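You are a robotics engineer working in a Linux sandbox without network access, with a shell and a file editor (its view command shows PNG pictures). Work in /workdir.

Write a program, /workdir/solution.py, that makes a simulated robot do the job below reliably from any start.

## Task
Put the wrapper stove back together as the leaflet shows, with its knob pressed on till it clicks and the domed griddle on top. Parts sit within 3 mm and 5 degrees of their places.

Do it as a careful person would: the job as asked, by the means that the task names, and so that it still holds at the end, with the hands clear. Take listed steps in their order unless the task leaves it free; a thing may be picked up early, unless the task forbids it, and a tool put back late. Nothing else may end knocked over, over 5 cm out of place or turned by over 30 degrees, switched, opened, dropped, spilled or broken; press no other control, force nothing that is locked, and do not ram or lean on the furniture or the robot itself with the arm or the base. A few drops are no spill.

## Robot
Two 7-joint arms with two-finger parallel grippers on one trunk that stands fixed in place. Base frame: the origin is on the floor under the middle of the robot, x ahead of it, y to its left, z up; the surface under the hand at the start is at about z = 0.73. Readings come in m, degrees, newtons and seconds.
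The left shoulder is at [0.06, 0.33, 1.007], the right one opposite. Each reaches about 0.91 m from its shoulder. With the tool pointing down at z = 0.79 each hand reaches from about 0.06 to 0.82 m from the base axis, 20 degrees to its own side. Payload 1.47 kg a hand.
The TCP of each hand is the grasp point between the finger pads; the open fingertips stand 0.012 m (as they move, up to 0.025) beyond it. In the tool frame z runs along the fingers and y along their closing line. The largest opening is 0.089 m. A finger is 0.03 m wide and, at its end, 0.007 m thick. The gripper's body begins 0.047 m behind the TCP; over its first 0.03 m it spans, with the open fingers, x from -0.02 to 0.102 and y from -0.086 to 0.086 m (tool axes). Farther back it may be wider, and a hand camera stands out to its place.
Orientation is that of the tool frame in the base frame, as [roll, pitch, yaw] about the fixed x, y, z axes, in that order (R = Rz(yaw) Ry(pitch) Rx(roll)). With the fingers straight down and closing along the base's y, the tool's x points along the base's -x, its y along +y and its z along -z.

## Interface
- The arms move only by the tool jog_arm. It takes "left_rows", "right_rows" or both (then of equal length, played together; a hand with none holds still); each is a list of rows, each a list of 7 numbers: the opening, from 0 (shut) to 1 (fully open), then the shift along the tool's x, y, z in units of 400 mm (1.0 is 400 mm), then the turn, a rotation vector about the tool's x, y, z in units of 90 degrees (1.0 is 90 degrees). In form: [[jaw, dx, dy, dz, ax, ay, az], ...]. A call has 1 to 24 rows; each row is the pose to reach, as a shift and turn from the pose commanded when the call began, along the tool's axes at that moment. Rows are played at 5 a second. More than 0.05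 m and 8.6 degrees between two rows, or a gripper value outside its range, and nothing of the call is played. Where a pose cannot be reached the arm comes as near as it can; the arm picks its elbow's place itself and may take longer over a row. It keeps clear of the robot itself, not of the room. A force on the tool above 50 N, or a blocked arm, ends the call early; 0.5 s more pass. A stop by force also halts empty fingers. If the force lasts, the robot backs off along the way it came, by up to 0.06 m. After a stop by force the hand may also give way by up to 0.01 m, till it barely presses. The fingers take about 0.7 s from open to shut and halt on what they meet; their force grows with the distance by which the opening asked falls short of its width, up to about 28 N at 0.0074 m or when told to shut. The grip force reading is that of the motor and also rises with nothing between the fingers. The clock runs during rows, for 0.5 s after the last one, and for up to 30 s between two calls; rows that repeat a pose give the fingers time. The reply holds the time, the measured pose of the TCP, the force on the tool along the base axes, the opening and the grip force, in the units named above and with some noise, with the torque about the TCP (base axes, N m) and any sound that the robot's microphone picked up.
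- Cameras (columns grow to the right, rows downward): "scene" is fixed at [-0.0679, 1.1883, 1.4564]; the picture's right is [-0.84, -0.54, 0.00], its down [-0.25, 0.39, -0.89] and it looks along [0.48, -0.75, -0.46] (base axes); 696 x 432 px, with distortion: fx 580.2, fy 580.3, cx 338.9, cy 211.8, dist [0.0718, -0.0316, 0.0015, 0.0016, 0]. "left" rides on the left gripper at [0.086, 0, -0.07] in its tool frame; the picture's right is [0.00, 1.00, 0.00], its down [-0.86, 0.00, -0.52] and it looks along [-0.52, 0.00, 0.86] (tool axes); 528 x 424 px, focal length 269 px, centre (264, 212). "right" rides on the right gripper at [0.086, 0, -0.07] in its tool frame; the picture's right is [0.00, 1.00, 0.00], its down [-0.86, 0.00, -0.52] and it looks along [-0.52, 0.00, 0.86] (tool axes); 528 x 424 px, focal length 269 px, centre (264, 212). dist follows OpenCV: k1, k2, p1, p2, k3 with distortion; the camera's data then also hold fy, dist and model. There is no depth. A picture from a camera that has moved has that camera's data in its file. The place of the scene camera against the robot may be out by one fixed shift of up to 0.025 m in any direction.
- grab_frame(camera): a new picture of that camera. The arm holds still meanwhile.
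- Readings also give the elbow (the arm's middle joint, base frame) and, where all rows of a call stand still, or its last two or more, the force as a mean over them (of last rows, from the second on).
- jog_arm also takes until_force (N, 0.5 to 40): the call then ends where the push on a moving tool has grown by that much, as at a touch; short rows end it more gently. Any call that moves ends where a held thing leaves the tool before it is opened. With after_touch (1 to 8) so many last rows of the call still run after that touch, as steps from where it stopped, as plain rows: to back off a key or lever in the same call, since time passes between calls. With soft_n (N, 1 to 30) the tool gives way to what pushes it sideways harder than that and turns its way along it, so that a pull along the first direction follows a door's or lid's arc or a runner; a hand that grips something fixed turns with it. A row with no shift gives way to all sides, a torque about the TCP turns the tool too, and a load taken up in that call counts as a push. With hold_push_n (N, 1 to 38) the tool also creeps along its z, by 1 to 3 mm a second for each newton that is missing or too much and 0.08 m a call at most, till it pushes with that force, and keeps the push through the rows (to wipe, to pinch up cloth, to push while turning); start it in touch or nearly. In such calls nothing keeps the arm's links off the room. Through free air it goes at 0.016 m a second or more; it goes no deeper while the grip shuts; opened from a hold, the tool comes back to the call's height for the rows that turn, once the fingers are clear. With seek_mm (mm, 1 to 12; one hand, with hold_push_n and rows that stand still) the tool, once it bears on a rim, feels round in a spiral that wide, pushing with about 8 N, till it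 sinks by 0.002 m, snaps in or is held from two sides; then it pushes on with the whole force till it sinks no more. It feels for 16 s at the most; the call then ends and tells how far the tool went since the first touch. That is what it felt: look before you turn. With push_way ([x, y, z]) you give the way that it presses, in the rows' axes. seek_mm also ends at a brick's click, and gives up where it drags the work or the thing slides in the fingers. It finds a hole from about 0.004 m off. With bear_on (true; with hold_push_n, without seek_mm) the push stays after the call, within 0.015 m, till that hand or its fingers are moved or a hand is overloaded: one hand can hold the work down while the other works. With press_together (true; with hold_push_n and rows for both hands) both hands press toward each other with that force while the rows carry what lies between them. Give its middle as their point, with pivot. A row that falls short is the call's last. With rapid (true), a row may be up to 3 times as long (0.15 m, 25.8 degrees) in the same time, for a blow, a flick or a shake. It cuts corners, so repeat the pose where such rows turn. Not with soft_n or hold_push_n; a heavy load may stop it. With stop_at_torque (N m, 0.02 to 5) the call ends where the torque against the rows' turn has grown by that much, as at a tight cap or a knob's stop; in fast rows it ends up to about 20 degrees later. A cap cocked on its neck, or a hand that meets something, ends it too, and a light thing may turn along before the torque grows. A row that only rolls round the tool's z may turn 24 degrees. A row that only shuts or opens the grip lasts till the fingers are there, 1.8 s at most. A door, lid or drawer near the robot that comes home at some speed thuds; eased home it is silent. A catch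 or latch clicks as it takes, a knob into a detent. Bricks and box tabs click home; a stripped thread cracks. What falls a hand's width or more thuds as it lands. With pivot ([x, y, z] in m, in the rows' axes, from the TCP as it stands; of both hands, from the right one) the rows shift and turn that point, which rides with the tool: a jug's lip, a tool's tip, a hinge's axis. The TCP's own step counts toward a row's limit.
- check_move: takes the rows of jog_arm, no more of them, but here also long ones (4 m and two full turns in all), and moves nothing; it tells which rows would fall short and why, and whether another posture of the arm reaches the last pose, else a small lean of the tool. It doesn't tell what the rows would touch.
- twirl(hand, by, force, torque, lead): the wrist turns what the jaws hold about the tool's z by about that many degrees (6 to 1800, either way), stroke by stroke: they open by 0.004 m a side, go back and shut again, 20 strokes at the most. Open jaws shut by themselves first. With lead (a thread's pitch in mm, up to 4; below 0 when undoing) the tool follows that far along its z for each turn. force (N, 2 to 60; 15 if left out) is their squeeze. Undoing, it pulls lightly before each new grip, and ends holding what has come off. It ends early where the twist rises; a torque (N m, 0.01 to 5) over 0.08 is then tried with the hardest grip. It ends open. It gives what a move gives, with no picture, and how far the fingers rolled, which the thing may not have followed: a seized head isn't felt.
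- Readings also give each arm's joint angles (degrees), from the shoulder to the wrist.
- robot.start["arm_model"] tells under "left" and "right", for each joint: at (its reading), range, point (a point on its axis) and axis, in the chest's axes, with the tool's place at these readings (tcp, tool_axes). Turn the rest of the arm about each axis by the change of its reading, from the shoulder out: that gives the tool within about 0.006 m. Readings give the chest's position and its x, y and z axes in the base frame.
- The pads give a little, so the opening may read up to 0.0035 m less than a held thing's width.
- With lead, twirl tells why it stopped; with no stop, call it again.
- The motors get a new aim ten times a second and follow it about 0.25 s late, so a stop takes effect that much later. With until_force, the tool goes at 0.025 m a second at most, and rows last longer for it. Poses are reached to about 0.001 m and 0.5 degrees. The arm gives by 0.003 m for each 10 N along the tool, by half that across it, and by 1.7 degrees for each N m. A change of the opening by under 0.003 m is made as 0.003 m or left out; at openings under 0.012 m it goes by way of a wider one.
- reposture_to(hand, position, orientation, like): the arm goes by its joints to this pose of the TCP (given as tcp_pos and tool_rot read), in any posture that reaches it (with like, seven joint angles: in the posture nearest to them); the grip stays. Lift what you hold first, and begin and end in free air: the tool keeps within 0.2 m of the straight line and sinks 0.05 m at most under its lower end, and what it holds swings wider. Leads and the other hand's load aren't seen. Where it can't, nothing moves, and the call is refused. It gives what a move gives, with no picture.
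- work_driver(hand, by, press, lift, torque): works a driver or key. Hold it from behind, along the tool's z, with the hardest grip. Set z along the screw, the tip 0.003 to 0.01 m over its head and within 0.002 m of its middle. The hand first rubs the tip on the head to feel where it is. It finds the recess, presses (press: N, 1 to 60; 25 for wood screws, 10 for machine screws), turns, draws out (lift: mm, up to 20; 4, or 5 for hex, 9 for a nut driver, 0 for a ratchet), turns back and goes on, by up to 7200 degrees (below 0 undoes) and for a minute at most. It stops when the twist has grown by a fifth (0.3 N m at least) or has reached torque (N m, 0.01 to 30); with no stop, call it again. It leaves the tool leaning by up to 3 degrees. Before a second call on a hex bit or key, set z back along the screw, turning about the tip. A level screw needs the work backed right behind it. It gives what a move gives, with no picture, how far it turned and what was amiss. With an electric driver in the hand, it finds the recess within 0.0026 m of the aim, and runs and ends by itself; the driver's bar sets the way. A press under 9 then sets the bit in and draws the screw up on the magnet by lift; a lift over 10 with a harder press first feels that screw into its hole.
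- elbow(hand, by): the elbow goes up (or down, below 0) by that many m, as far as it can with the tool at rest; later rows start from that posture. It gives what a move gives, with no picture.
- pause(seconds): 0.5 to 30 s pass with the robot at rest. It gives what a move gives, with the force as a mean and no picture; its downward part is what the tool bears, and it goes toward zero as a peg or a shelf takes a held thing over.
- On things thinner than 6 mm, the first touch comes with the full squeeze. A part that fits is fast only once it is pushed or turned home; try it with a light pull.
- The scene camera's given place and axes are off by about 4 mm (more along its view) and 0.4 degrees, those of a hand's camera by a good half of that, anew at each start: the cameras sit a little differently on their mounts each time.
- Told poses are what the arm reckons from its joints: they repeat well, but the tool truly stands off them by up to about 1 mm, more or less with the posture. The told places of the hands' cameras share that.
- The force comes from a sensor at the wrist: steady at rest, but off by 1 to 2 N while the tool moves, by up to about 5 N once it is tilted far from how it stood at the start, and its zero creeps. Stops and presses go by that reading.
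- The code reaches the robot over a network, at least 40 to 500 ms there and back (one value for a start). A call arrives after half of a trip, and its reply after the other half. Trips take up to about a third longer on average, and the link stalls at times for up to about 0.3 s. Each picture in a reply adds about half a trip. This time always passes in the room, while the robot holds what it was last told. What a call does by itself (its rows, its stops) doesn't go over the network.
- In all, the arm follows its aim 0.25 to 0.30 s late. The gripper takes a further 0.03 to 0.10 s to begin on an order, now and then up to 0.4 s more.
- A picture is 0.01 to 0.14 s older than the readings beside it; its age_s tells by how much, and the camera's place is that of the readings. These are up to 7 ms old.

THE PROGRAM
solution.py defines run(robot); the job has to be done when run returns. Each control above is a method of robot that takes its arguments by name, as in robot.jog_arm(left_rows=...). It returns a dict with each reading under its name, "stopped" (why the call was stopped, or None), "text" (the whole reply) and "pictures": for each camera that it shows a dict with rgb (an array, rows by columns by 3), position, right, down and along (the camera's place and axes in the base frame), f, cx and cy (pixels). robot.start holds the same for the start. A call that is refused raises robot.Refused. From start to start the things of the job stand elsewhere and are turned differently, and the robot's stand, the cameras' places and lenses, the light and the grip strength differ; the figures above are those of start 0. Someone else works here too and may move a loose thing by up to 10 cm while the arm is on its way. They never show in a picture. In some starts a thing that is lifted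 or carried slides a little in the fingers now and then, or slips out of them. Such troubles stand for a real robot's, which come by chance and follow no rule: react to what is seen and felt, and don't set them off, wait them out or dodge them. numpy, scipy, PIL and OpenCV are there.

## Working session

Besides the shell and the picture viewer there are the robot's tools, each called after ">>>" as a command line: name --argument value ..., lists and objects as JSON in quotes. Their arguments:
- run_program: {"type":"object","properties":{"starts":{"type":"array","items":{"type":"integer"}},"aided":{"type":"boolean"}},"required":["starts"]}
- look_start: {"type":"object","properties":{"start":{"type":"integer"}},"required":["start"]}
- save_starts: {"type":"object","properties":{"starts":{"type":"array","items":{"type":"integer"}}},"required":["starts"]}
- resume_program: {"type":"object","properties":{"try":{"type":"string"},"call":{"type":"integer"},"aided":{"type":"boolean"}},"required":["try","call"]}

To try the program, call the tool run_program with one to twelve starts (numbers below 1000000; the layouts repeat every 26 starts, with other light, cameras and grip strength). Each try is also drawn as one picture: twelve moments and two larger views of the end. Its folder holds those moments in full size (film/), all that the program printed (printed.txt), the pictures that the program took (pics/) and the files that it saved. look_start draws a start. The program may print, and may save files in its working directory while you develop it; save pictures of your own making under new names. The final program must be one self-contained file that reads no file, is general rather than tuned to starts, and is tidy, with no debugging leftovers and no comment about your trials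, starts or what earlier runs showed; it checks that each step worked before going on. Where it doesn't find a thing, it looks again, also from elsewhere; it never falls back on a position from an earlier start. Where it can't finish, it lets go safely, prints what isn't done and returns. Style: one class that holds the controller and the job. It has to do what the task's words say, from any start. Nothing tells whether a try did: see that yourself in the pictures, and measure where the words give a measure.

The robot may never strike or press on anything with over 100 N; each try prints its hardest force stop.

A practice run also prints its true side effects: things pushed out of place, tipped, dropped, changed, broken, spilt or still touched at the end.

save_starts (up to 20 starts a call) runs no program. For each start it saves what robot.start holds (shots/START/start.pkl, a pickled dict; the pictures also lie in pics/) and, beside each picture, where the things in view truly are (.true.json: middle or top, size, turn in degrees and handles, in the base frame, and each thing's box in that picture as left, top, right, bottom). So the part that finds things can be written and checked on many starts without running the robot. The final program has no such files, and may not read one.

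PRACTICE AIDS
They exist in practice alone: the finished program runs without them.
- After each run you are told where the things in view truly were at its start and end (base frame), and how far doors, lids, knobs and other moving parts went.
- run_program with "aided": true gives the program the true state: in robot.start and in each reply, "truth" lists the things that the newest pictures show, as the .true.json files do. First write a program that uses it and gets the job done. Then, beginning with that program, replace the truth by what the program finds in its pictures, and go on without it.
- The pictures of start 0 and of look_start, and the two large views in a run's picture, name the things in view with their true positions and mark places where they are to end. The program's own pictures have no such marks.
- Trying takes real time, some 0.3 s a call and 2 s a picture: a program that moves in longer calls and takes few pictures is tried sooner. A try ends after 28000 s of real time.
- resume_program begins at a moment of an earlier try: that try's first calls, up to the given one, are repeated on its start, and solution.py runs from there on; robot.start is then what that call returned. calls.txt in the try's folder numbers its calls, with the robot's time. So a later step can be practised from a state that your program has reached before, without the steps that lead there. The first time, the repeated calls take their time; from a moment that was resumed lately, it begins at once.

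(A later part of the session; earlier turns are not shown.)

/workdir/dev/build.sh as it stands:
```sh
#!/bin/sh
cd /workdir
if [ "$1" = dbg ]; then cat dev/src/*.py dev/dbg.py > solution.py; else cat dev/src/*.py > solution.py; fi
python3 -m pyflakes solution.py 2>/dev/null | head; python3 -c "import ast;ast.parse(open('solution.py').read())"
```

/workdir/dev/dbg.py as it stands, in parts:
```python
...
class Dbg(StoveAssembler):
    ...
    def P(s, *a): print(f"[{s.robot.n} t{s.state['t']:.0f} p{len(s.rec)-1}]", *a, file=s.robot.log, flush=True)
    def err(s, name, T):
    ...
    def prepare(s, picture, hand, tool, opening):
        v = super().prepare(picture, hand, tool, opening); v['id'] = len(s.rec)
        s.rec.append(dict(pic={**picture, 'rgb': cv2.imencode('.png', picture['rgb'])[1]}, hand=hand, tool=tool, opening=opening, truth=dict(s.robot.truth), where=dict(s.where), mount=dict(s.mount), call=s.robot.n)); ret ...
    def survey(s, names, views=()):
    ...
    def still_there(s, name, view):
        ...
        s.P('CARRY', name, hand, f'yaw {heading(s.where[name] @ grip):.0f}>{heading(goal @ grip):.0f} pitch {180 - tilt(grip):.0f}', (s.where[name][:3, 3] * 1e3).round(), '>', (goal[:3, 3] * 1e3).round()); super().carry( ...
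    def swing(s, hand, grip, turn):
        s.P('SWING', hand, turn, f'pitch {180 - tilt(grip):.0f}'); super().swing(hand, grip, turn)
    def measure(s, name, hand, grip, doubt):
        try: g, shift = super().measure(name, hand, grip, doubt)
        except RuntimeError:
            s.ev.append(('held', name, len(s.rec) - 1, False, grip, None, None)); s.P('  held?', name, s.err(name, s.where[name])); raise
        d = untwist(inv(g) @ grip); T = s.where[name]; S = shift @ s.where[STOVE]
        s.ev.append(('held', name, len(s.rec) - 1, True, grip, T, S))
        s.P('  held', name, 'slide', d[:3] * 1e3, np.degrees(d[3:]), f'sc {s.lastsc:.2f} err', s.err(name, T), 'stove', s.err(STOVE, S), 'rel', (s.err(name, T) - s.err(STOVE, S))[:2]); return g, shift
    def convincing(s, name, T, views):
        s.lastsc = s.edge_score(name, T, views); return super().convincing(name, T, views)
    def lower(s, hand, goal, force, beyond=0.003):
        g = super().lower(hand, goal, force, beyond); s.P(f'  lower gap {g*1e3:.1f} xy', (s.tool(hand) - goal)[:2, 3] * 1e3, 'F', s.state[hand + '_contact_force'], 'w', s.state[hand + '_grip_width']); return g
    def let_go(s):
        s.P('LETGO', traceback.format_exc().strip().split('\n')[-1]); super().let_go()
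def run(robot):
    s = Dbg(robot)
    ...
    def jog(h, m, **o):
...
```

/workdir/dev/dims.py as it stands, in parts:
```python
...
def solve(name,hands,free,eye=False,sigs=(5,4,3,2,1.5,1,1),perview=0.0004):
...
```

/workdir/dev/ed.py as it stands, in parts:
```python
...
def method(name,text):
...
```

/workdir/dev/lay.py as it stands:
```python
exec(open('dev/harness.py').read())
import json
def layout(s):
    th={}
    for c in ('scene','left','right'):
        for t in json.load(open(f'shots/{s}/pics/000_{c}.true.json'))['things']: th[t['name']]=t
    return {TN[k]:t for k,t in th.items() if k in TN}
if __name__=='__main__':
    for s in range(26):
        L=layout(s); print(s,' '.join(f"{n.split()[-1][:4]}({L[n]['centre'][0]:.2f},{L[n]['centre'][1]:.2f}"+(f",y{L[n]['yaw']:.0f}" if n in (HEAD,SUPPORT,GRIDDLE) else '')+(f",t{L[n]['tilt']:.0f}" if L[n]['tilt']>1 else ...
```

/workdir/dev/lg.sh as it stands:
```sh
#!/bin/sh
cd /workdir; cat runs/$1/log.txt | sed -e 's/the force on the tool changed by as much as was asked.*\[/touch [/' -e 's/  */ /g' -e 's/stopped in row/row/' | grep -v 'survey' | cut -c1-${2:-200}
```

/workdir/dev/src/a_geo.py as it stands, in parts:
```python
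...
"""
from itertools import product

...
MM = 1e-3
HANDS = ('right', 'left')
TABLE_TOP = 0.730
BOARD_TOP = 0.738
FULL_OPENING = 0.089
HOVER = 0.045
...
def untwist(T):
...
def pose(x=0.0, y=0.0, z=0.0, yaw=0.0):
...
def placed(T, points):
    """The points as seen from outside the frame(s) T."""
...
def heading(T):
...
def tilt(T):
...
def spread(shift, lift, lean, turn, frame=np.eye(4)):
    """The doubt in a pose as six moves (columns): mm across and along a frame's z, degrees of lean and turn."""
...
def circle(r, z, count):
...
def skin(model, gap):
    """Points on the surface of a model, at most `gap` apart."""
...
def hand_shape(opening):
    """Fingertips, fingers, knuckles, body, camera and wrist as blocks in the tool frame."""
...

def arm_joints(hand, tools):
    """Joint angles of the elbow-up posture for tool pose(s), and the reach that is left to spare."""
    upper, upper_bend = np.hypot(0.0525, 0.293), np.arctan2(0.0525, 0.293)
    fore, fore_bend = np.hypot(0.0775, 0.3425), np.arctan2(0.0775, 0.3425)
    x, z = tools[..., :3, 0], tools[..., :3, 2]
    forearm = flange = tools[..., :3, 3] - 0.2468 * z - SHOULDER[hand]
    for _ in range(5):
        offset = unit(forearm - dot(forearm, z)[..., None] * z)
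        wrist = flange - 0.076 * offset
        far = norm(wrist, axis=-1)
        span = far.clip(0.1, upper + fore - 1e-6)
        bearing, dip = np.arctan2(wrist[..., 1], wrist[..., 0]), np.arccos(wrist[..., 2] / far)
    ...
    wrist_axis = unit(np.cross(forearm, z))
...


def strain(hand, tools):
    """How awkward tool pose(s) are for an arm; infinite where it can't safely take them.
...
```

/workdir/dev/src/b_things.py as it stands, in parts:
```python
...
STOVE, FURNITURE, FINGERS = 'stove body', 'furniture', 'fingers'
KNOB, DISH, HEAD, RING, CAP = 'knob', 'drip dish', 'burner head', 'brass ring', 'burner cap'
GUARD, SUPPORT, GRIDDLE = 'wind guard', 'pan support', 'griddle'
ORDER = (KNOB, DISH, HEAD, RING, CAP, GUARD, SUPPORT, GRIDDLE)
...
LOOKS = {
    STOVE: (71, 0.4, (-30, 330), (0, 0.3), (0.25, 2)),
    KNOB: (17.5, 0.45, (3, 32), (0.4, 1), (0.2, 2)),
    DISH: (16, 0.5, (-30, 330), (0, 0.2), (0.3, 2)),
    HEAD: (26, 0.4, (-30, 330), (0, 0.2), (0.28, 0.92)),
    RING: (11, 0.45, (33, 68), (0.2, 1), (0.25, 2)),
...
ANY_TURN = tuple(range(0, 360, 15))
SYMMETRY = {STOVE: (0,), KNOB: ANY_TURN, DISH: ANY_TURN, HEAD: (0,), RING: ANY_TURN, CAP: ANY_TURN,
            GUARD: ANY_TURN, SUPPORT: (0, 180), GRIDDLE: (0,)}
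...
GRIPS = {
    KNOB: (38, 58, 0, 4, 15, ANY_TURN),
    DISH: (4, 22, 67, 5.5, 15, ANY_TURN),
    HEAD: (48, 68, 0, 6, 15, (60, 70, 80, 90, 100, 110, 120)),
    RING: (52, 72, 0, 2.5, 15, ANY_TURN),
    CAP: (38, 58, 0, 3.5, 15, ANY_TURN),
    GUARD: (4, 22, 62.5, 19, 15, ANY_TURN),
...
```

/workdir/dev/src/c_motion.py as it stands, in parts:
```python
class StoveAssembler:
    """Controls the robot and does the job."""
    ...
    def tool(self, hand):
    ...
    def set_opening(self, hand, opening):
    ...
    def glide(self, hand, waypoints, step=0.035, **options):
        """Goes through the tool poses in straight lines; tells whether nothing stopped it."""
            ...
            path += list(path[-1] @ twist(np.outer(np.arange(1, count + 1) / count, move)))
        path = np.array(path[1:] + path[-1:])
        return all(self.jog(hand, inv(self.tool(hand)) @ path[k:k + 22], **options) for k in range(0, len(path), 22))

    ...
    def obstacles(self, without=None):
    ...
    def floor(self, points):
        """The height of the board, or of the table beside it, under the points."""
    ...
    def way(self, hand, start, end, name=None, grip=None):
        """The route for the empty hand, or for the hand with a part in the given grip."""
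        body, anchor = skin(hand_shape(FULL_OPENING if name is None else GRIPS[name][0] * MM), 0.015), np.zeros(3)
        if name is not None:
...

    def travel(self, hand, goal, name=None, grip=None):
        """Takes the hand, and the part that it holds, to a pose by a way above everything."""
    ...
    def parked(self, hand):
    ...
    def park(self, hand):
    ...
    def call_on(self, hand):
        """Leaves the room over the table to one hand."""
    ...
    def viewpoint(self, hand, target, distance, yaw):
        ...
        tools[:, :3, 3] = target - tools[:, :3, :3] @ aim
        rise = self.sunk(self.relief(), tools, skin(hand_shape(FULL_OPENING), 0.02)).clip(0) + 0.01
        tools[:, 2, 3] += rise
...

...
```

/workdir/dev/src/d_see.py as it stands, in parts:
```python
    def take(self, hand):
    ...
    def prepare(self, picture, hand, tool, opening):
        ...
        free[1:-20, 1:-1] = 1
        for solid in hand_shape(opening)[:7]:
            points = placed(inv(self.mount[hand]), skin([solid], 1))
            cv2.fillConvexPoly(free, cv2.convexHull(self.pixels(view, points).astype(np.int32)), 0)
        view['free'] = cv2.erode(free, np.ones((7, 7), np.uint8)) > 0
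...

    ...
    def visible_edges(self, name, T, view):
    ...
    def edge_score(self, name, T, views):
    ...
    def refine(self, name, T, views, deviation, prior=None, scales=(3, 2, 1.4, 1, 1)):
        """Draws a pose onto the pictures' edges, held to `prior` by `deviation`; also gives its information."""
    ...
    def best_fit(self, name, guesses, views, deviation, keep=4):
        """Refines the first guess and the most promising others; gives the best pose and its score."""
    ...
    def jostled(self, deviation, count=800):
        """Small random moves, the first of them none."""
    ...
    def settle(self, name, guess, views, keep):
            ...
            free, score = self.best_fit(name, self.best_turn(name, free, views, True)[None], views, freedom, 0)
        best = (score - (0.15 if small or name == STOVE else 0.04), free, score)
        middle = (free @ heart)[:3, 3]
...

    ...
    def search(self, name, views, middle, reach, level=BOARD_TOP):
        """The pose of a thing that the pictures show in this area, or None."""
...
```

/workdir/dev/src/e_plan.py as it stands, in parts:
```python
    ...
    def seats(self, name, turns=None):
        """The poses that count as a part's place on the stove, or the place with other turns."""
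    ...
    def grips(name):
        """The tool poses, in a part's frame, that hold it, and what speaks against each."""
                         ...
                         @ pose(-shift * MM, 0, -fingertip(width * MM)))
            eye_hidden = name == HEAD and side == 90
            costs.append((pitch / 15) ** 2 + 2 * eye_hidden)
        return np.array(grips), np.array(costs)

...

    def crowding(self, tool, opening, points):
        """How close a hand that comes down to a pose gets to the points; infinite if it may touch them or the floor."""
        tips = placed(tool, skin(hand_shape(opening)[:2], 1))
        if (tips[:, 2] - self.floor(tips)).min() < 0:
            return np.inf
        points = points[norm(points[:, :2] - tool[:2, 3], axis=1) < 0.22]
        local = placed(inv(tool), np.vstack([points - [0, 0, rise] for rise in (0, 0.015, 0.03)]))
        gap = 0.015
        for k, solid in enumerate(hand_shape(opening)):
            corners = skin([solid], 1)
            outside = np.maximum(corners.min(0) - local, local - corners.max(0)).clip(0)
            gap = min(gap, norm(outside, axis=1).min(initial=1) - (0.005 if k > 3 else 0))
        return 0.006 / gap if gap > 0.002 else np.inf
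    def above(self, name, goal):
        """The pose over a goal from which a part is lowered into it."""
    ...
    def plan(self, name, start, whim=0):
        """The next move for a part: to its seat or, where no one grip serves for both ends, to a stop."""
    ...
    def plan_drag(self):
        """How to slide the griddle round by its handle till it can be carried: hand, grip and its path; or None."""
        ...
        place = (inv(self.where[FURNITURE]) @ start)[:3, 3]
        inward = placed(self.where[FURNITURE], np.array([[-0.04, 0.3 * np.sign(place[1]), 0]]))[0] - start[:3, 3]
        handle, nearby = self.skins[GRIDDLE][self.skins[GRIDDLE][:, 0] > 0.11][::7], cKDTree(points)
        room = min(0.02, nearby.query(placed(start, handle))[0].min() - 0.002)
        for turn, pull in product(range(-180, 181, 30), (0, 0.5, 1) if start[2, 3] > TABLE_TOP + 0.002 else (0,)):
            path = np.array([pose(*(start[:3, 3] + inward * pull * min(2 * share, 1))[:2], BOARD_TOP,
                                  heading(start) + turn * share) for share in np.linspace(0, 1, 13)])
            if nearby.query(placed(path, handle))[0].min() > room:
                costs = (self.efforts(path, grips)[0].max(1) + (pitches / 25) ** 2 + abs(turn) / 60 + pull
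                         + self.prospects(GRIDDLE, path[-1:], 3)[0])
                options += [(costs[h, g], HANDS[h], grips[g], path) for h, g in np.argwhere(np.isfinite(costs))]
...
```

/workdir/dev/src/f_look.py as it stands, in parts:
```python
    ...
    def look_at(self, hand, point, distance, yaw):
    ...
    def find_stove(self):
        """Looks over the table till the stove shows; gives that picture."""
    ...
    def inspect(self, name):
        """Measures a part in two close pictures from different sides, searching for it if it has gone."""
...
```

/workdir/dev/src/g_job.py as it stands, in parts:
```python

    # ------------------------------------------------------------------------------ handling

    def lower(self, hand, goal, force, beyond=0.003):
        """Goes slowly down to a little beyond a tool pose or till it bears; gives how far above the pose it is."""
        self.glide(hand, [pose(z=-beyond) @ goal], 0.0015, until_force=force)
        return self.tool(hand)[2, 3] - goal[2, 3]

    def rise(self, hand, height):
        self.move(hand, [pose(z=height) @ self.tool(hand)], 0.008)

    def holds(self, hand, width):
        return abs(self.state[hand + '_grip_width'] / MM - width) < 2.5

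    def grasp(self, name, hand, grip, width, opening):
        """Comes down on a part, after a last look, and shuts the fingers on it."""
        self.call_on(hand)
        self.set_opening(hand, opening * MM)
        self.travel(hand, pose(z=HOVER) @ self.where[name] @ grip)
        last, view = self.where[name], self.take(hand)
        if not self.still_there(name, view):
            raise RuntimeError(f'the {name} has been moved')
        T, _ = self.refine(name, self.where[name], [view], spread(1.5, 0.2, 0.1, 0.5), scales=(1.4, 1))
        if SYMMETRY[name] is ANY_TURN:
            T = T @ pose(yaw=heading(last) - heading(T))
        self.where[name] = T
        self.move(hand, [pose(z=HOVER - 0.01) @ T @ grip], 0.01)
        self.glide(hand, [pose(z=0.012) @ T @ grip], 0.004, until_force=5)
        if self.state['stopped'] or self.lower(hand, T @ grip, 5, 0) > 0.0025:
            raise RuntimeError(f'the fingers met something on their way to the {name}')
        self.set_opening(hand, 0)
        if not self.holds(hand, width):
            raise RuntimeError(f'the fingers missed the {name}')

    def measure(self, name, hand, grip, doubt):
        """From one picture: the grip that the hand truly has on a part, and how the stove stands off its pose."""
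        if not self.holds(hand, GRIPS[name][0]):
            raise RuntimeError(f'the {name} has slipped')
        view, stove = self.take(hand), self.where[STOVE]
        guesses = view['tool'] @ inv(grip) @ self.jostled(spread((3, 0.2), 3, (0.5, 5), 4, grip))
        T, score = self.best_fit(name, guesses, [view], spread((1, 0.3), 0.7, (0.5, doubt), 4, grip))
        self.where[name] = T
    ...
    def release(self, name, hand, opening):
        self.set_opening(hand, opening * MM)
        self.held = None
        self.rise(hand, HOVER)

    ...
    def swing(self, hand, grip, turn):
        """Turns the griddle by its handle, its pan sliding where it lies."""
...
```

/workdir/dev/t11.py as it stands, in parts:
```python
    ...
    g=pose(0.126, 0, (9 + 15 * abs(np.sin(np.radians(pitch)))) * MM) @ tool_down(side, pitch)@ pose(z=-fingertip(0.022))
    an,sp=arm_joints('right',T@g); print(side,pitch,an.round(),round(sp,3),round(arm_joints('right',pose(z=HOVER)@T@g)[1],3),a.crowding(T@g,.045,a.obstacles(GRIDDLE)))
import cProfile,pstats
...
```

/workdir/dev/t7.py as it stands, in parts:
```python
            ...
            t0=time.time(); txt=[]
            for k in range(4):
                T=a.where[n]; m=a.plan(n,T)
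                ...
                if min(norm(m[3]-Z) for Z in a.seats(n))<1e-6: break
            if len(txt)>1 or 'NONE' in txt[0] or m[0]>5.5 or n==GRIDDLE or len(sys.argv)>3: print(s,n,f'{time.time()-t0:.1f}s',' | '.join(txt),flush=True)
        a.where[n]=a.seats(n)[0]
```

```bash
cd /workdir; python3 - <<'E'
import sys; sys.path.insert(0,'dev'); from ed import *
sub('''        inward = placed(self.where[FURNITURE], np.array([[-0.04, 0.3 * np.sign(place[1]), 0]]))[0] - start[:3, 3]
''','''        spots = placed(self.where[FURNITURE], np.array([[-0.04, 0.3, 0], [-0.1, 0.37, 0]]) * [1, np.sign(place[1]), 1])
        pulls = [np.zeros(2)] + [(spot - start[:3, 3])[:2] * share for spot in spots for share in (0.5, 1)
                                 if start[2, 3] > TABLE_TOP + 0.002]
''')
sub('''        for turn, pull in product(range(-180, 181, 30), (0, 0.5, 1) if start[2, 3] > TABLE_TOP + 0.002 else (0,)):
            path = np.array([pose(*(start[:3, 3] + inward * pull * min(2 * share, 1))[:2], BOARD_TOP,
                                  heading(start) + turn * share) for share in np.linspace(0, 1, 13)])
''','''        for turn, pull in product(range(-180, 181, 30), pulls):
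            path = np.array([pose(*start[:2, 3] + pull * min(2 * share, 1), BOARD_TOP, heading(start) + turn * share)
                             for share in np.linspace(0, 1, 13)])
''')
sub("abs(turn) / 60 + pull\n","abs(turn) / 60 + 8 * norm(pull)\n")
method('crowding','''    def crowding(self, tool, opening, points):
        """How close a hand that comes down to a pose gets to the points; infinite if it may touch them or the floor."""
        boxes = hand_boxes(opening)
        tips = placed(tool, np.array([corner for box in boxes[:2] for corner in product(*box.T)]))
        if (tips[:, 2] - self.floor(tips)).min() < 0:
            return np.inf
        points = points[norm(points[:, :2] - tool[:2, 3], axis=1) < 0.22]
        local = placed(inv(tool), np.vstack([points - [0, 0, rise] for rise in (0, 0.015, 0.03)]))
        local = local[((local > boxes.min((0, 1)) - 0.02) & (local < boxes.max((0, 1)) + 0.02)).all(1)]
        gap = min(norm(local - local.clip(*box), axis=1).min(initial=0.02) - 0.005 * (k > 3) for k, box in enumerate(boxes))
        return 0.006 / gap if gap > 0.002 else np.inf
''')
sub('''def arm_joints(hand, tools):''','''@cache
def hand_boxes(opening):
    """The lowest and the highest corner of each block of the hand."""
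    corners = [skin([solid], 1) for solid in hand_shape(opening)]
    return np.array([(points.min(0), points.max(0)) for points in corners])


@cache
def hand_skin(opening):
    return skin(hand_shape(opening), 0.015)


def arm_joints(hand, tools):''')
sub("from itertools import product","from functools import cache\nfrom itertools import product")
sub("skin(hand_shape(FULL_OPENING if name is None else GRIPS[name][0] * MM), 0.015)","hand_skin(FULL_OPENING if name is None else GRIPS[name][0] * MM)")
sub("skin(hand_shape(FULL_OPENING), 0.02)","hand_skin(FULL_OPENING)")
sub('''        for solid in hand_shape(opening)[:7]:
            points = placed(inv(self.mount[hand]), skin([solid], 1))
''','''        for box in hand_boxes(opening)[:7]:
            points = placed(inv(self.mount[hand]), np.array(list(product(*box.T))))
''')
s=open('dev/t7.py').read()
s=s.replace("if len(txt)>1 or 'NONE' in txt[0] or m[0]>5.5 or n==GRIDDLE or len(sys.argv)>3:","if any('NONE' in x for x in txt) or len(txt)>3 or (len(txt)>1 and n!=GRIDDLE) or time.time()-t0>15 or os.environ.get('V'):").replace("range(4)","range(5)")
open('dev/t7.py','w').write(s)
E
(ulimit -v 1900000; V=1 timeout 100 python3 dev/t7.py 0 7 13,16;  timeout 450 python3 dev/t7.py 0.1 01234567 0,1,2,3,4,5,6,7,8,9,10,11,12 >/tmp/a.txt 2>&1 & timeout 450 python3 dev/t7.py 0.1 01234567 13,14,15,16,17,18,19,20,21,22,23,24,25 > /tmp/b.txt 2>&1; wait; cat /tmp/a.txt /tmp/b.txt )| sed -e 's/goal\[[^]]*\]//g' -e 's/  */ /g'
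```

```text
13 griddle 1.7s DRAG r -30 89mm pitch30 | r c5.1 yaw101>180 pitch22 
16 griddle 24.1s DRAG r -0 50mm pitch0 | r c2.2 yaw20>180 pitch0 
8 burner head 1.4s NONE!!!! [ 0.7 -0.2] 96 S[ 0.6 -0. ]
12 burner head 1.6s NONE!!!! [ 0.7 -0.3] -0 S[ 0.6 -0.1]
22 griddle 0.8s NONE!!!! [ 0.8 -0.5] -57 S[ 0.7 -0.1]
23 burner head 2.8s r c5.1 yaw-30>-60 pitch8 | r c2.0 yaw-120>-30 pitch0 
```

```bash
cd /workdir; python3 - <<'E'
import sys; sys.path.insert(0,'dev'); from ed import *
sub("HEAD: (48, 68, 0, 6, 15, (60, 70, 80, 90, 100, 110, 120)),","HEAD: (10, 30, 0, 32.5, 15, ANY_TURN),")
sub("CAP: (38, 58, 0, 3.5, 15, ANY_TURN),","CAP: (38, 58, 0, 2.5, 15, ANY_TURN),")
sub('''            eye_hidden = name == HEAD and side == 90
''','''            eye_hidden = name == HEAD and grips[-1][0, 0] > 0.3
''')
sub("best = (score - (0.15 if small or name == STOVE else 0.04), free, score)","mounted = name == STOVE or free[2, 3] > BOARD_TOP + 0.05\n        best = (score - (0.15 if small else 0.08 if mounted else 0.04), free, score)")
sub("        self.held = None\n        self.random","        self.mounted = []\n        self.held = None\n        self.clicked = False\n        self.random")
open('dev/src/g_job.py','w').write('''
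    # ------------------------------------------------------------------------------ handling

    def lower(self, hand, goal, force, beyond=0.003):
        """Goes slowly down to a little beyond a tool pose or till it bears; gives how far above the pose it is."""
        self.glide(hand, [pose(z=-beyond) @ goal], 0.002, until_force=force)
        return self.tool(hand)[2, 3] - goal[2, 3]

    def rise(self, hand, height):
        self.move(hand, [pose(z=height) @ self.tool(hand)], 0.008)

    def holds(self, hand, width):
        return abs(self.state[hand + '_grip_width'] / MM - width) < 2.5

    def push(self, hand):
        return self.state[hand + '_contact_force'][2]

    def grasp(self, name, hand, grip, width, opening):
        """Comes down on a part, after a last look, and shuts the fingers on it."""
        self.call_on(hand)
        self.set_opening(hand, opening * MM)
        self.travel(hand, pose(z=HOVER) @ self.where[name] @ grip)
        last, view = self.where[name], self.take(hand)
        if not self.still_there(name, view):
            raise RuntimeError(f'the {name} has been moved')
        T, _ = self.refine(name, self.where[name], [view], spread(1.5, 0.2, 0.1, 0.5), scales=(1.4, 1))
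        if SYMMETRY[name] is ANY_TURN:
            T = T @ pose(yaw=heading(last) - heading(T))
        self.where[name] = T
        if np.isinf(self.crowding(T @ grip, opening * MM, self.obstacles(name), 0.002)):
            raise RuntimeError(f'the {name} needs another grip')
        self.move(hand, [pose(z=HOVER - 0.01) @ T @ grip], 0.01)
        self.glide(hand, [pose(z=0.012) @ T @ grip], 0.004, until_force=5)
        if self.state['stopped'] or self.lower(hand, T @ grip, 5, 0) > 0.0025:
            raise RuntimeError(f'the fingers met something on their way to the {name}')
        self.set_opening(hand, 0)
        if not self.holds(hand, width):
            raise RuntimeError(f'the fingers missed the {name}')

    def measure(self, name, hand, grip, doubt):
        """From one picture: the grip that the hand truly has on a part, and how the stove stands off its pose."""
        if not self.holds(hand, GRIPS[name][0]):
            raise RuntimeError(f'the {name} has slipped')
        view, stove = self.take(hand), self.where[STOVE]
        guesses = view['tool'] @ inv(grip) @ self.jostled(spread((3, 0.2), 3, (0.5, 5), 4, grip))
        self.where[name], score = self.best_fit(name, guesses, [view], spread((1, 0.3), 0.7, (0.5, doubt), 4, grip))
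        if score < 0.8 * LOOKS[name][1]:
            raise RuntimeError(f'the {name} is askew in the fingers')
        seen = self.stove_in([view])
        if len(self.visible_edges(STOVE, seen, view)[0]) > 60 and self.edge_score(STOVE, seen, [view]) < 0.25:
            raise RuntimeError('the stove has been moved')
        return inv(self.where[name]) @ view['tool'], seen @ inv(stove)

    def press(self, hand, seat):
        """Pushes the knob down in small steps till it clicks, then eases off; tells whether it is home."""
        self.lower(hand, pose(z=0.005) @ seat, 5, 0)
        step = pose(*np.linalg.solve(self.tool(hand)[:3, :3], [0, 0, -0.002]))
        for _ in range(16):
            if self.clicked or self.push(hand) > 32:
                break
            self.jog(hand, [step] * 2)
            self.clicked = 'snap' in self.state['text']
        self.clicked |= bool(self.push(hand) > 32 and self.tool(hand)[2, 3] < seat[2, 3] + 0.002)
        for _ in range(10):
            if self.push(hand) > 5:
                self.jog(hand, [inv(step)] * 2)
        return self.clicked

    def set_down(self, name, hand, aim, on_stove):
        """Lowers a held part to a tool pose; tells whether it got there without being caught on the way."""
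        if name == KNOB and on_stove:
            return self.press(hand, aim)
        return self.lower(hand, aim, 3) < (0.0035 if on_stove and name != GRIDDLE else 0.006)

    def release(self, hand, opening):
        self.set_opening(hand, opening * MM)
        self.held = None
        self.rise(hand, HOVER)

    def carry(self, name, hand, grip, goal):
        """Takes a part and puts it down at the goal, feeling round for the way in if it is caught."""
        width, opening = GRIPS[name][:2]
        self.grasp(name, hand, grip, width, opening)
        self.held = name, hand, grip, self.where[name]
        doubt = 0.7 + 0.15 * tilt(self.where[name])
        self.rise(hand, HOVER)
        up = self.above(name, goal) @ inv(goal)
        self.travel(hand, up @ goal @ grip, name, grip)
        for x, y, _ in np.r_[np.zeros((2, 3)), circle(1.5 * MM, 0, 4)]:
            for _ in range(3):
                grip, shift = self.measure(name, hand, grip, doubt)
                self.held = name, hand, grip, self.held[3]
                aim = pose(x, y) @ shift @ goal @ grip
                if np.isinf(strain(hand, aim) + self.crowding(aim, width * MM, self.obstacles(name), 0.002)):
                    raise RuntimeError(f'the {name} has slid too far in the fingers')
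                correction = untwist(inv(self.tool(hand)) @ up @ aim)
                self.move(hand, [up @ aim], 0.004)
                if norm(correction[:3]) < 0.005 and norm(correction[3:]) < np.radians(4):
                    break
            if self.set_down(name, hand, aim, goal[2, 3] > BOARD_TOP + 0.01):
                self.where[name] = goal
                return self.release(hand, opening)
            self.move(hand, [up @ aim], 0.004)
        raise RuntimeError(f'the {name} does not go in')

    def drag(self, hand, grip, path):
        """Draws the griddle along a path by its handle, its pan sliding."""
        self.grasp(GRIDDLE, hand, grip, 21.8, 45)
        self.move(hand, pose(z=0.004) @ path @ grip, 0.01)
        self.lower(hand, path[-1] @ grip, 3, 0)
        self.where[GRIDDLE] = path[-1]
        self.release(hand, 45)

    def let_go(self):
        """Puts back what is still held, opens the fingers and lifts the hands clear."""
        if self.held:
            (name, hand, grip, origin), self.held = self.held, None
            if self.state[hand + '_grip_width'] > 0.002:
                self.glide(hand, self.way(hand, self.tool(hand), self.above(name, origin) @ grip, name, grip) or [], 0.025)
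            if self.state[hand + '_grip_width'] > 0.002:
                height = (self.tool(hand) @ inv(grip))[2, 3] - TABLE_TOP
                self.lower(hand, pose(z=-height) @ self.tool(hand), 3)
            self.where[name] = self.tool(hand) @ inv(grip)
        for hand in HANDS:
            if not self.parked(hand):
                self.set_opening(hand, self.state[hand + '_grip_width'] + 0.016)
                self.glide(hand, [pose(z=HOVER) @ self.tool(hand)], 0.008)

    # ------------------------------------------------------------------------------ the job

    def advance(self, name, whim):
        """Makes the next move that brings a part nearer to its place."""
        move = self.plan(name, self.where[name], whim)
        if move:
            return self.carry(name, *move[1:])
        move = self.plan_drag() if name == GRIDDLE else None
        if move:
            return self.drag(*move)
        raise RuntimeError(f'the {name} lies where no hand can take it')

    def install(self, name):
        """Moves a part till it is seen to sit in its place, starting afresh whenever a step fails."""
        setbacks = 0
        for attempt in range(12):
            try:
                self.inspect(name)
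                if self.seated(name):
                    return
                if attempt:
                    self.follow_stove()
                self.advance(name, setbacks)
            except (RuntimeError, self.robot.Refused) as setback:
                setbacks += 1
                if setbacks > 6:
                    raise
                print(f'Starting afresh: {setback}.')
                self.let_go()
        raise RuntimeError(f'the {name} would not go into its place')

    def assemble(self):
        try:
            self.survey(ORDER, [self.find_stove()])
            for name in ORDER:
                self.install(name)
                self.mounted.append(name)
            print('The stove is put together.')
        except (RuntimeError, self.robot.Refused) as trouble:
            print(f'Giving up: {trouble}. Not in place: {", ".join(ORDER[len(self.mounted):])}.')
        try:
            self.let_go()
            for hand in HANDS:
                self.park(hand)
        except (RuntimeError, self.robot.Refused) as trouble:
            print(f'The hands could not be taken back: {trouble}.')


def run(robot):
    StoveAssembler(robot).assemble()
''')
method('seated','''    def stove_in(self, views):
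        """The stove's pose as near pictures show it; it shares their small errors with the parts in them."""
        return self.refine(STOVE, self.where[STOVE], views, spread(1, 0.5, 0.1, 0.15), scales=(2, 1.4, 1, 1))[0]

    def follow_stove(self):
        """Looks at the stove anew; if it has been moved, the parts on it have gone along."""
        last, hand = self.where[STOVE], min(HANDS, key=self.parked)
        view = self.look_at(hand, last[:3, 3] + [0, 0, 0.066], 0.3, heading(self.tool(hand)))
        if self.edge_score(STOVE, self.stove_in([view]), [view]) < LOOKS[STOVE][1]:
            stove = self.search(STOVE, [view], last[:2, 3], (0.14, 0.14))
            for name in [STOVE, *self.mounted] if stove is not None else ():
                self.where[name] = pose(*stove[:2, 3], BOARD_TOP, heading(stove)) @ inv(last) @ self.where[name]

    def seated(self, name):
        """Whether a part, as last measured, sits in its place."""
        errors = inv(self.stove_in(self.views[name]) @ inv(self.where[STOVE]) @ self.seats(name)) @ self.where[name]
        error = errors[np.abs(heading(errors)).argmin()]
        turned = SYMMETRY[name] is not ANY_TURN and abs(heading(error)) > 3
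        return (norm(error[:2, 3]) < 0.0027 and abs(error[2, 3]) < 0.0027 and not turned
                and self.radius[name] * np.sin(np.radians(tilt(error))) < 0.003 and (name != KNOB or self.clicked))
''')
sub("def crowding(self, tool, opening, points):","def crowding(self, tool, opening, points, leeway=0.0):")
sub("if (tips[:, 2] - self.floor(tips)).min() < 0:","if (tips[:, 2] - self.floor(tips)).min() < -leeway:")
sub("return 0.006 / gap if gap > 0.002 else np.inf","return 0.006 / (gap + leeway) if gap + leeway > 0.002 else np.inf")
sub("        path = np.array(path[1:] + path[-1:])\n","        path = np.array(path[1:] + path[-1:])\n")
s=open('dev/dbg.py').read()
s=s.replace('''    def swing(s, hand, grip, turn):
        s.P('SWING', hand, turn, f'pitch {180 - tilt(grip):.0f}'); super().swing(hand, grip, turn)''','''    def drag(s, hand, grip, path):
        s.P('DRAG', hand, f'{heading(path[0]):.0f}>{heading(path[-1]):.0f}', (path[-1] - path[0])[:2, 3] * 1e3, f'pitch {180 - tilt(grip):.0f}'); super().drag(hand, grip, path)
    def follow_stove(s):
        last = s.where[STOVE]; super().follow_stove(); s.P('  follow', (s.where[STOVE] - last)[:2, 3] * 1e3, s.err(STOVE, s.where[STOVE]))''')
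s=s.replace("f'sc {s.lastsc:.2f} err'","f'sc {s.edge_score(name, T, [s.lastv]):.2f}/{s.edge_score(STOVE, S, [s.lastv]):.2f} err'").replace("v['id'] = len(s.rec)\n","v['id'] = len(s.rec); s.lastv = v\n")
s=s.replace('''    def convincing(s, name, T, views):
        s.lastsc = s.edge_score(name, T, views); return super().convincing(name, T, views)
''','')
s=s.replace("    def let_go(s):\n","    def let_go(s):\n        if s.robot.truth: s.final = dict(s.robot.truth)\n")
open('dev/dbg.py','w').write(s)
E
dev/build.sh dbg; (ulimit -v 1900000; V=1 timeout 200 python3 dev/t7.py 0 2 3,20,8,12 | sed -e 's/goal\[[^]]*\]//g' -e 's/  */ /g'); python3 - <<'E'
exec(open('/workdir/dev/harness.py').read())
g,c=StoveAssembler.grips(HEAD); k=np.argmax(c[::7]>1)*7; print(g[k].round(3),c[k])
E
```

```text
3 burner head 1.1s r c3.6 yaw179>-90 pitch15 
20 burner head 0.6s r c3.6 yaw36>60 pitch15 
8 burner head 1.1s r c3.5 yaw66>-30 pitch8 
12 burner head 1.2s r c2.1 yaw-90>-90 pitch0 
[[ 0.5 -0.9 -0.   0. ]
 [-0.9 -0.5  0.  -0. ]
 [-0.   0.  -1.   0.1]
 [ 0.   0.   0.   1. ]] 2.0
```

>>> run_program --starts '[1,8,13,20,7,17]' --aided true

```text
start 1: the program ran to its end; ended at 731 s after 296 calls; force stops 0; side effects: none; picture: runs/017_start1/film.png
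truly, at the start (base frame, m): drip dish middle [0.555, 0.094, 0.746], turned -90.0 degrees; burner head middle [0.596, -0.325, 0.761], turned -64.0 degrees; brass flame ring middle [0.498, -0.151, 0.743], turned 76.0 degrees; burner cap middle [0.482, -0.42, 0.746], turned 118.0 degrees; red wind guard middle [0.545, 0.288, 0.756], turned -132.0 degrees; pan support middle [0.782, 0.237, 0.777], turned -169.0 degrees; domed wrapper griddle middle [0.682, -0.554, 0.752], turned -113.0 degrees; gas knob middle [0.469, -0.244, 0.746], turned 129.0 degrees; stove body middle [0.678, -0.113, 0.788], turned -90.0 degrees; white prep board middle [0.645, -0.113, 0.734], turned -90.0 degrees
truly, at the end (base frame, m): drip dish middle [0.687, -0.113, 0.812], turned -105.0 degrees; red wind guard middle [0.687, -0.113, 0.826], turned -161.0 degrees; pan support middle [0.688, -0.113, 0.843], turned 90.0 degrees; domed wrapper griddle middle [0.688, -0.06, 0.886], turned 91.0 degrees; gas knob middle [0.59, -0.191, 0.816], turned 131.0 degrees
The stove is put together.

start 8: the program ran to its end; ended at 908 s after 349 calls; force stops 0; side effects: none; picture: runs/017_start8/film.png
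truly, at the start (base frame, m): drip dish middle [0.476, 0.194, 0.746], turned -94.0 degrees; burner head middle [0.73, -0.224, 0.761], turned 6.0 degrees; brass flame ring middle [0.418, -0.184, 0.742], turned 108.0 degrees; burner cap middle [0.421, -0.107, 0.745], turned 177.0 degrees; red wind guard middle [0.482, 0.357, 0.756], turned -176.0 degrees; pan support middle [0.713, 0.339, 0.777], turned -121.0 degrees; domed wrapper griddle middle [0.736, -0.461, 0.747], turned -38.0 degrees; gas knob middle [0.434, -0.044, 0.748], turned -97.0 degrees; stove body middle [0.628, -0.013, 0.788], turned -90.0 degrees; white prep board middle [0.595, -0.013, 0.734], turned -90.0 degrees
truly, at the end (base frame, m): drip dish middle [0.638, -0.013, 0.812], turned -109.0 degrees; burner head middle [0.63, -0.013, 0.834], turned -89.0 degrees; brass flame ring middle [0.638, -0.013, 0.84], turned 119.0 degrees; burner cap middle [0.638, -0.013, 0.854], turned -114.0 degrees; red wind guard middle [0.638, -0.013, 0.826], turned 154.0 degrees; pan support middle [0.638, -0.013, 0.843], turned -90.0 degrees; domed wrapper griddle middle [0.736, -0.461, 0.747], turned -38.0 degrees; gas knob middle [0.54, -0.091, 0.816], turned -111.0 degrees
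Starting afresh: the burner cap has slid too far in the fingers.
Starting afresh: the right hand finds no free way.
Starting afresh: the griddle is not to be found.
Starting afresh: the griddle is not to be found.
Starting afresh: the griddle is not to be found.
Starting afresh: the right hand finds no free way.
Starting afresh: the right hand finds no free way.
Giving up: the right hand finds no free way. Not in place: griddle.

start 13: the program ran to its end; ended at 542 s after 212 calls; force stops 0; side effects: none; picture: runs/017_start13/film.png
truly, at the start (base frame, m): drip dish middle [0.505, 0.044, 0.746], turned -90.0 degrees; burner head middle [0.462, -0.511, 0.761], turned 104.0 degrees; brass flame ring middle [0.599, -0.336, 0.743], turned 42.0 degrees; burner cap middle [0.436, -0.063, 0.746], turned 29.0 degrees; red wind guard middle [0.454, 0.194, 0.756], turned 176.0 degrees; pan support middle [0.664, 0.258, 0.777], turned 30.0 degrees; domed wrapper griddle middle [0.746, -0.559, 0.751], turned 41.0 degrees; gas knob middle [0.436, -0.344, 0.748], turned 2.0 degrees; stove body middle [0.628, -0.163, 0.788], turned -90.0 degrees; white prep board middle [0.595, -0.163, 0.734], turned -90.0 degrees
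truly, at the end (base frame, m): drip dish middle [0.638, -0.163, 0.812], turned -105.0 degrees; burner head middle [0.63, -0.163, 0.834], turned -89.0 degrees; brass flame ring middle [0.599, -0.336, 0.743], turned 42.0 degrees; red wind guard middle [0.454, 0.194, 0.756], turned 176.0 degrees; pan support middle [0.664, 0.258, 0.777], turned 30.0 degrees; domed wrapper griddle middle [0.746, -0.559, 0.751], turned 41.0 degrees; gas knob middle [0.54, -0.241, 0.816], turned 18.0 degrees
Starting afresh: the burner head is not to be found.
Starting afresh: the burner head is not to be found.
Starting afresh: the burner head is not to be found.
Starting afresh: the burner head is not to be found.
Starting afresh: the burner head is not to be found.
Starting afresh: the burner head is not to be found.
Giving up: the burner head is not to be found. Not in place: burner head, brass ring, burner cap, wind guard, pan support, griddle.

start 20: the program ran to its end; ended at 1370 s after 485 calls; force stops 0; side effects: stove cap is still touched; picture: runs/017_start20/film.png
truly, at the start (base frame, m): drip dish middle [0.526, 0.172, 0.746], turned 47.0 degrees; burner head middle [0.781, -0.246, 0.761], turned -114.0 degrees; brass flame ring middle [0.676, -0.232, 0.743], turned -64.0 degrees; burner cap middle [0.471, -0.329, 0.745], turned -172.0 degrees; red wind guard middle [0.579, 0.376, 0.756], turned 87.0 degrees; pan support middle [0.8, 0.297, 0.777], turned -65.0 degrees; domed wrapper griddle middle [0.673, -0.404, 0.752], turned -2.0 degrees; gas knob middle [0.49, -0.222, 0.748], turned 74.0 degrees; stove body middle [0.678, -0.063, 0.788], turned -90.0 degrees; white prep board middle [0.645, -0.063, 0.734], turned -90.0 degrees
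truly, at the end (base frame, m): drip dish middle [0.688, -0.063, 0.812], turned 33.0 degrees; burner head middle [0.681, -0.063, 0.834], turned -90.0 degrees; brass flame ring middle [0.689, -0.064, 0.84], turned -5.0 degrees; red wind guard middle [0.579, 0.376, 0.756], turned 87.0 degrees; pan support middle [0.8, 0.297, 0.777], turned -65.0 degrees; domed wrapper griddle middle [0.673, -0.404, 0.752], turned -2.0 degrees; gas knob middle [0.59, -0.141, 0.816], turned 74.0 degrees
Starting afresh: the burner cap is askew in the fingers.
Starting afresh: the burner cap is askew in the fingers.
Starting afresh: the burner cap is askew in the fingers.
Starting afresh: the burner cap is askew in the fingers.
Starting afresh: the right arm was stopped: stopped in row 7 (right hand): the held thing left the tool; the commanded pose is now the measured one.
Starting afresh: the burner cap is not to be found.
Giving up: the burner cap is not to be found. Not in place: burner cap, wind guard, pan support, griddle.

start 7: the program ran to its end; ended at 948 s after 365 calls; force stops 0; side effects: none; picture: runs/017_start7/film.png
truly, at the start (base frame, m): drip dish middle [0.505, 0.094, 0.746], turned -90.0 degrees; burner head middle [0.696, -0.303, 0.761], turned 174.0 degrees; brass flame ring middle [0.421, -0.115, 0.743], turned -130.0 degrees; burner cap middle [0.437, -0.372, 0.746], turned 34.0 degrees; red wind guard middle [0.466, 0.263, 0.756], turned -90.0 degrees; pan support middle [0.738, 0.269, 0.777], turned 39.0 degrees; domed wrapper griddle middle [0.688, -0.524, 0.752], turned -41.0 degrees; gas knob middle [0.631, -0.32, 0.748], turned 162.0 degrees; stove body middle [0.628, -0.113, 0.788], turned -90.0 degrees; white prep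 board middle [0.595, -0.113, 0.734], turned -90.0 degrees
truly, at the end (base frame, m): drip dish middle [0.638, -0.112, 0.812], turned -104.0 degrees; burner head middle [0.63, -0.113, 0.834], turned -90.0 degrees; brass flame ring middle [0.638, -0.113, 0.84], turned -173.0 degrees; burner cap middle [0.637, -0.112, 0.854], turned 60.0 degrees; red wind guard middle [0.637, -0.113, 0.826], turned -120.0 degrees; pan support middle [0.638, -0.113, 0.843], turned 90.0 degrees; domed wrapper griddle middle [0.639, -0.059, 0.886], turned 90.0 degrees; gas knob middle [0.54, -0.191, 0.816], turned 176.0 degrees
Starting afresh: the pan support lies where no hand can take it.
Starting afresh: the pan support is not to be found.
Starting afresh: the pan support is not to be found.
Starting afresh: the pan support is not to be found.
Starting afresh: the pan support is not to be found.
Starting afresh: the pan support is not to be found.
The stove is put together.

start 17: the program ran to its end; ended at 467 s after 159 calls; force stops 0; side effects: none; picture: runs/017_start17/film.png
truly, at the start (base frame, m): drip dish middle [0.425, 0.247, 0.746], turned -2.0 degrees; burner head middle [0.399, -0.141, 0.761], turned -169.0 degrees; brass flame ring middle [0.552, -0.237, 0.743], turned 13.0 degrees; burner cap middle [0.655, -0.245, 0.746], turned -156.0 degrees; red wind guard middle [0.456, 0.405, 0.756], turned 86.0 degrees; pan support middle [0.629, 0.243, 0.777], turned -92.0 degrees; domed wrapper griddle middle [0.577, -0.456, 0.752], turned -69.0 degrees; gas knob middle [0.368, -0.336, 0.746], turned 151.0 degrees; stove body middle [0.578, -0.013, 0.788], turned -90.0 degrees; white prep board middle [0.545, -0.013, 0.734], turned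 -90.0 degrees
truly, at the end (base frame, m): drip dish middle [0.425, 0.247, 0.746], turned -2.0 degrees; burner head middle [0.425, -0.067, 0.761], turned -157.0 degrees; brass flame ring middle [0.552, -0.237, 0.743], turned 13.0 degrees; burner cap middle [0.655, -0.245, 0.746], turned -156.0 degrees; red wind guard middle [0.456, 0.405, 0.756], turned 86.0 degrees; pan support middle [0.629, 0.243, 0.777], turned -92.0 degrees; domed wrapper griddle middle [0.577, -0.456, 0.752], turned -69.0 degrees; gas knob middle [0.368, -0.336, 0.746], turned 151.0 degrees
Starting afresh: row 1 steps farther than a row can; nothing moved.
Starting afresh: row 1 steps farther than a row can; nothing moved.
Starting afresh: row 1 steps farther than a row can; nothing moved.
Starting afresh: row 1 steps farther than a row can; nothing moved.
Starting afresh: row 1 steps farther than a row can; nothing moved.
Starting afresh: row 1 steps farther than a row can; nothing moved.
Giving up: row 1 steps farther than a row can; nothing moved. Not in place: knob, drip dish, burner head, brass ring, burner cap, wind guard, pan support, griddle.
```

```bash
cd /workdir; dev/lg.sh 017_start17 170 | head -12; echo; dev/lg.sh 017_start13 170 | grep -A22 'CARRY burner head' | tail -20; echo;  dev/lg.sh 017_start8 170 | grep -A14 -m1 'see griddle'; echo; dev/lg.sh 017_start7 170 | grep -A16 -m1 'see pan support'
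```

```text
[30 t112 p9] see knob right True sc 0.74 col 0.91 tilt 16 z 735.3 err [-0.3 0.1 -1.1 -4.7 0. ]
[34 t123 p10] see knob right True sc 0.57 col 0.82 tilt 16 z 735.9 err [-0.4 0.3 -0.5 -4.8 0. ]
[34 t123 p10] CARRY knob left yaw 180>-150 pitch 8 [ 370. -336. 736.] > [490. -91. 806.]
[41 t145 p10] LETGO Refused: row 1 steps farther than a row can; nothing moved
[48 t164 p11] see knob right True sc 0.76 col 0.85 tilt 16 z 735.3 err [-0.3 -0.2 -1.1 -4.7 0. ]
[51 t172 p12] see knob right True sc 0.56 col 0.83 tilt 16 z 735.9 err [-0.4 -0.3 -0.5 -4.8 0. ]
[54 t180 p13] follow [0. 0.] [ 0.1 -0.1 0. 0. 0. ]
[54 t180 p13] CARRY knob left yaw -29>0 pitch 8 [ 370. -336. 736.] > [490. -91. 806.]
[60 t199 p13] LETGO Refused: row 1 steps farther than a row can; nothing moved
[67 t216 p14] see knob right True sc 0.75 col 0.85 tilt 16 z 735.3 err [-0.5 -0.3 -1.1 -4.8 0. ]
[70 t226 p15] see knob right True sc 0.59 col 0.83 tilt 16 z 735.7 err [-0.5 -0.3 -0.7 -4.8 0. ]
[73 t233 p16] follow [0. 0.] [ 0.1 -0.1 0. 0. 0. ]

[106 t253 p24] held burner head slide [ 1.6 -0.1 -0.8] [-0.1 -2.3 0.6] sc 0.67/0.74 err [ 0. -0.4 1.1 2.4 0.1] stove [-0.3 -0. 0.8 0. -0. ] rel [ 0.3 -0.3]
 call 108 row 22 (right hand): touch []
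[108 t260 p24] lower gap 1.9 xy [-0.2 0.1] F [0.3, 0.3, -0.5] w 0.0099
[113 t267 p25] see burner head right True sc 0.66 col 0.97 tilt 0 z 810.7 err [ 0. -0.4 -0.3 0. 0.1]
[115 t272 p26] see burner head right False sc 0.61 col 0.99 tilt 0 z 810.7 err [ 0. -0.4 -0.3 0. 0.1]
[115 t272 p26] seek burner head True [-0.3 -0.2 -0.3 0. -0.6]
[117 t278 p27] see burner head right True sc 0.64 col 0.99 tilt 0 z 810.7 err [-0.2 -0.3 -0.3 0. -0.6]
[120 t285 p28] see burner head right False sc 0.68 col 0.99 tilt 0 z 810.7 err [-0.2 -0.3 -0.3 0. -0.6]
[120 t285 p28] seek burner head True [-15.5 118.1 -73. 0. -53.9]
[122 t290 p29] see burner head right False sc -0.11 col 0.98 tilt 0 z 738.0 err [-15.5 118.1 -73. 0. -53.9]
[122 t290 p29] seek burner head True [-0.6 -0.3 -0.3 0. -0.1]
[124 t296 p30] see burner head right True sc 0.65 col 0.95 tilt 0 z 810.7 err [ 14.5 -0.3 -0.3 0. 177.9]
[124 t296 p30] LETGO RuntimeError: the burner head is not to be found
[128 t304 p31] see burner head right True sc 0.64 col 0.96 tilt 0 z 810.7 err [ 14.6 0.2 -0.3 0. 178.6]
[130 t309 p32] see burner head right False sc 0.53 col 0.97 tilt 0 z 810.7 err [ 14.6 0.2 -0.3 0. 178.6]
[130 t309 p32] seek burner head True [ 8.5 7.3 -0.3 0. -100.7]
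[132 t314 p33] see burner head right True sc 0.55 col 0.97 tilt 0 z 810.7 err [ 8.6 7.1 -0.3 0. -100.4]
[134 t320 p34] see burner head right False sc 0.62 col 0.98 tilt 0 z 810.7 err [ 8.6 7.1 -0.3 0. -100.4]
[134 t320 p34] seek burner head True [ 14.8 0.3 -0.3 0. 179.1]
[136 t326 p35] see burner head right True sc 0.61 col 0.96 tilt 0 z 810.7 err [ 14.8 0.1 -0.3 0. 179.3]

[265 t712 p60] see griddle right True sc 0.83 col 0.91 tilt 5 z 736.9 err [-1.1 -0.9 -0.5 0.1 -0.6]
[267 t717 p61] see griddle right True sc 0.85 col 0.95 tilt 6 z 737.5 err [-1.5 -0.7 -0.3 0.6 -0.7]
[267 t717 p61] DRAG right -39>-39 [-156.1 43.8] pitch 15
[268 t721 p61] LETGO RuntimeError: the right hand finds no free way
[272 t728 p62] see griddle right True sc 0.84 col 0.96 tilt 5 z 736.6 err [-2. 0.1 -1. 0.2 -0.6]
[275 t735 p63] see griddle right False sc 0.87 col 0.88 tilt 5 z 736.6 err [-2. 0.1 -1. 0.2 -0.6]
[275 t735 p63] seek griddle True [-2.5 0.5 5.1 -5. -1.2]
[277 t738 p64] see griddle right True sc 0.86 col 0.88 tilt 0 z 738.1 err [-3.1 0.9 5.1 -5. -1.2]
[279 t744 p65] see griddle right False sc 0.67 col 0.96 tilt 0 z 738.1 err [-3.1 0.9 5.1 -5. -1.2]
[279 t744 p65] seek griddle True [-1.7 0.5 -0.6 -0.5 -0.7]
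[281 t748 p66] see griddle right True sc 0.86 col 0.97 tilt 5 z 736.7 err [-2. 0.1 -0.7 0. -0.7]
[283 t753 p67] see griddle right False sc 0.89 col 0.89 tilt 5 z 736.7 err [-2. 0.1 -0.7 0. -0.7]
[283 t753 p67] seek griddle True [-2.4 0.9 5.1 -5. -1.2]
[283 t753 p67] LETGO RuntimeError: the griddle is not to be found
[287 t761 p68] see griddle right True sc 0.86 col 0.89 tilt 0 z 738.1 err [-2.6 1.1 5.1 -5. -1.1]

[208 t486 p49] see pan support left True sc 0.72 col 0.71 tilt 0 z 738.1 err [0.4 0.1 0.1 0. 0.1]
[210 t494 p50] see pan support left True sc 0.78 col 0.61 tilt 0 z 738.3 err [ 0.3 -0.2 0.3 0. -0. ]
[210 t494 p50] CARRY pan support left yaw 174>-135 pitch 8 [738. 269. 738.] > [ 638. -114. 804.]
[213 t505 p51] see pan support left True sc 0.76 col 0.69 tilt 0 z 738.6 err [ 0.1 -0.3 0.6 0. -0.1]
[216 t518 p51] lower gap 0.0 xy [0. 0.5] F [-0.4, 0.4, 0.7] w 0.07
[221 t530 p52] held pan support slide [-0. -0.4 0.1] [-0.3 -0.1 -0.5] sc 0.81/0.73 err [ 0.2 -0.6 0.5 -0.3 0.3] stove [-0.1 -0.8 0.6 0. -0.1] rel [0.2 0.2]
 call 224 row 6 (left hand): touch []
[224 t540 p52] lower gap 0.1 xy [ 0.6 -0.1] F [0.4, 0.0, -2.2] w 0.0541
[228 t546 p53] see pan support left False sc 0.76 col 0.30 tilt 0 z 804.0 err [ 0.5 -1. 0. 0. -0.1]
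[228 t546 p53] seek pan support True [ -0. -0.6 -54.7 1.2 -0.2]
[230 t553 p54] see pan support left True sc 0.64 col 0.48 tilt 0 z 781.2 err [ 0.1 -0.5 -22.8 0.2 -0.2]
[232 t559 p55] see pan support left False sc 0.62 col 0.55 tilt 0 z 781.2 err [ 0.1 -0.5 -22.8 0.2 -0.2]
[232 t559 p55] seek pan support True [ 0.4 -0.6 -66. 0. 89.8]
[234 t566 p56] see pan support left True sc 0.42 col 0.45 tilt 1 z 739.8 err [ 0.5 -0.2 -64.2 0.7 89.8]
[236 t572 p57] see pan support left True sc 0.50 col 0.39 tilt 3 z 758.7 err [ 2.3 -2.5 -45.3 2.8 89.8]
[236 t572 p57] seated pan support False [ -2.8 -3.2 -45.3] tilt 2.8 yaw -90.1 TRUE off [-0. -0. -0. -0. 0.]
[238 t577 p58] follow [0. 0.] [ 0.5 -1. 0. 0. -0.1]
```

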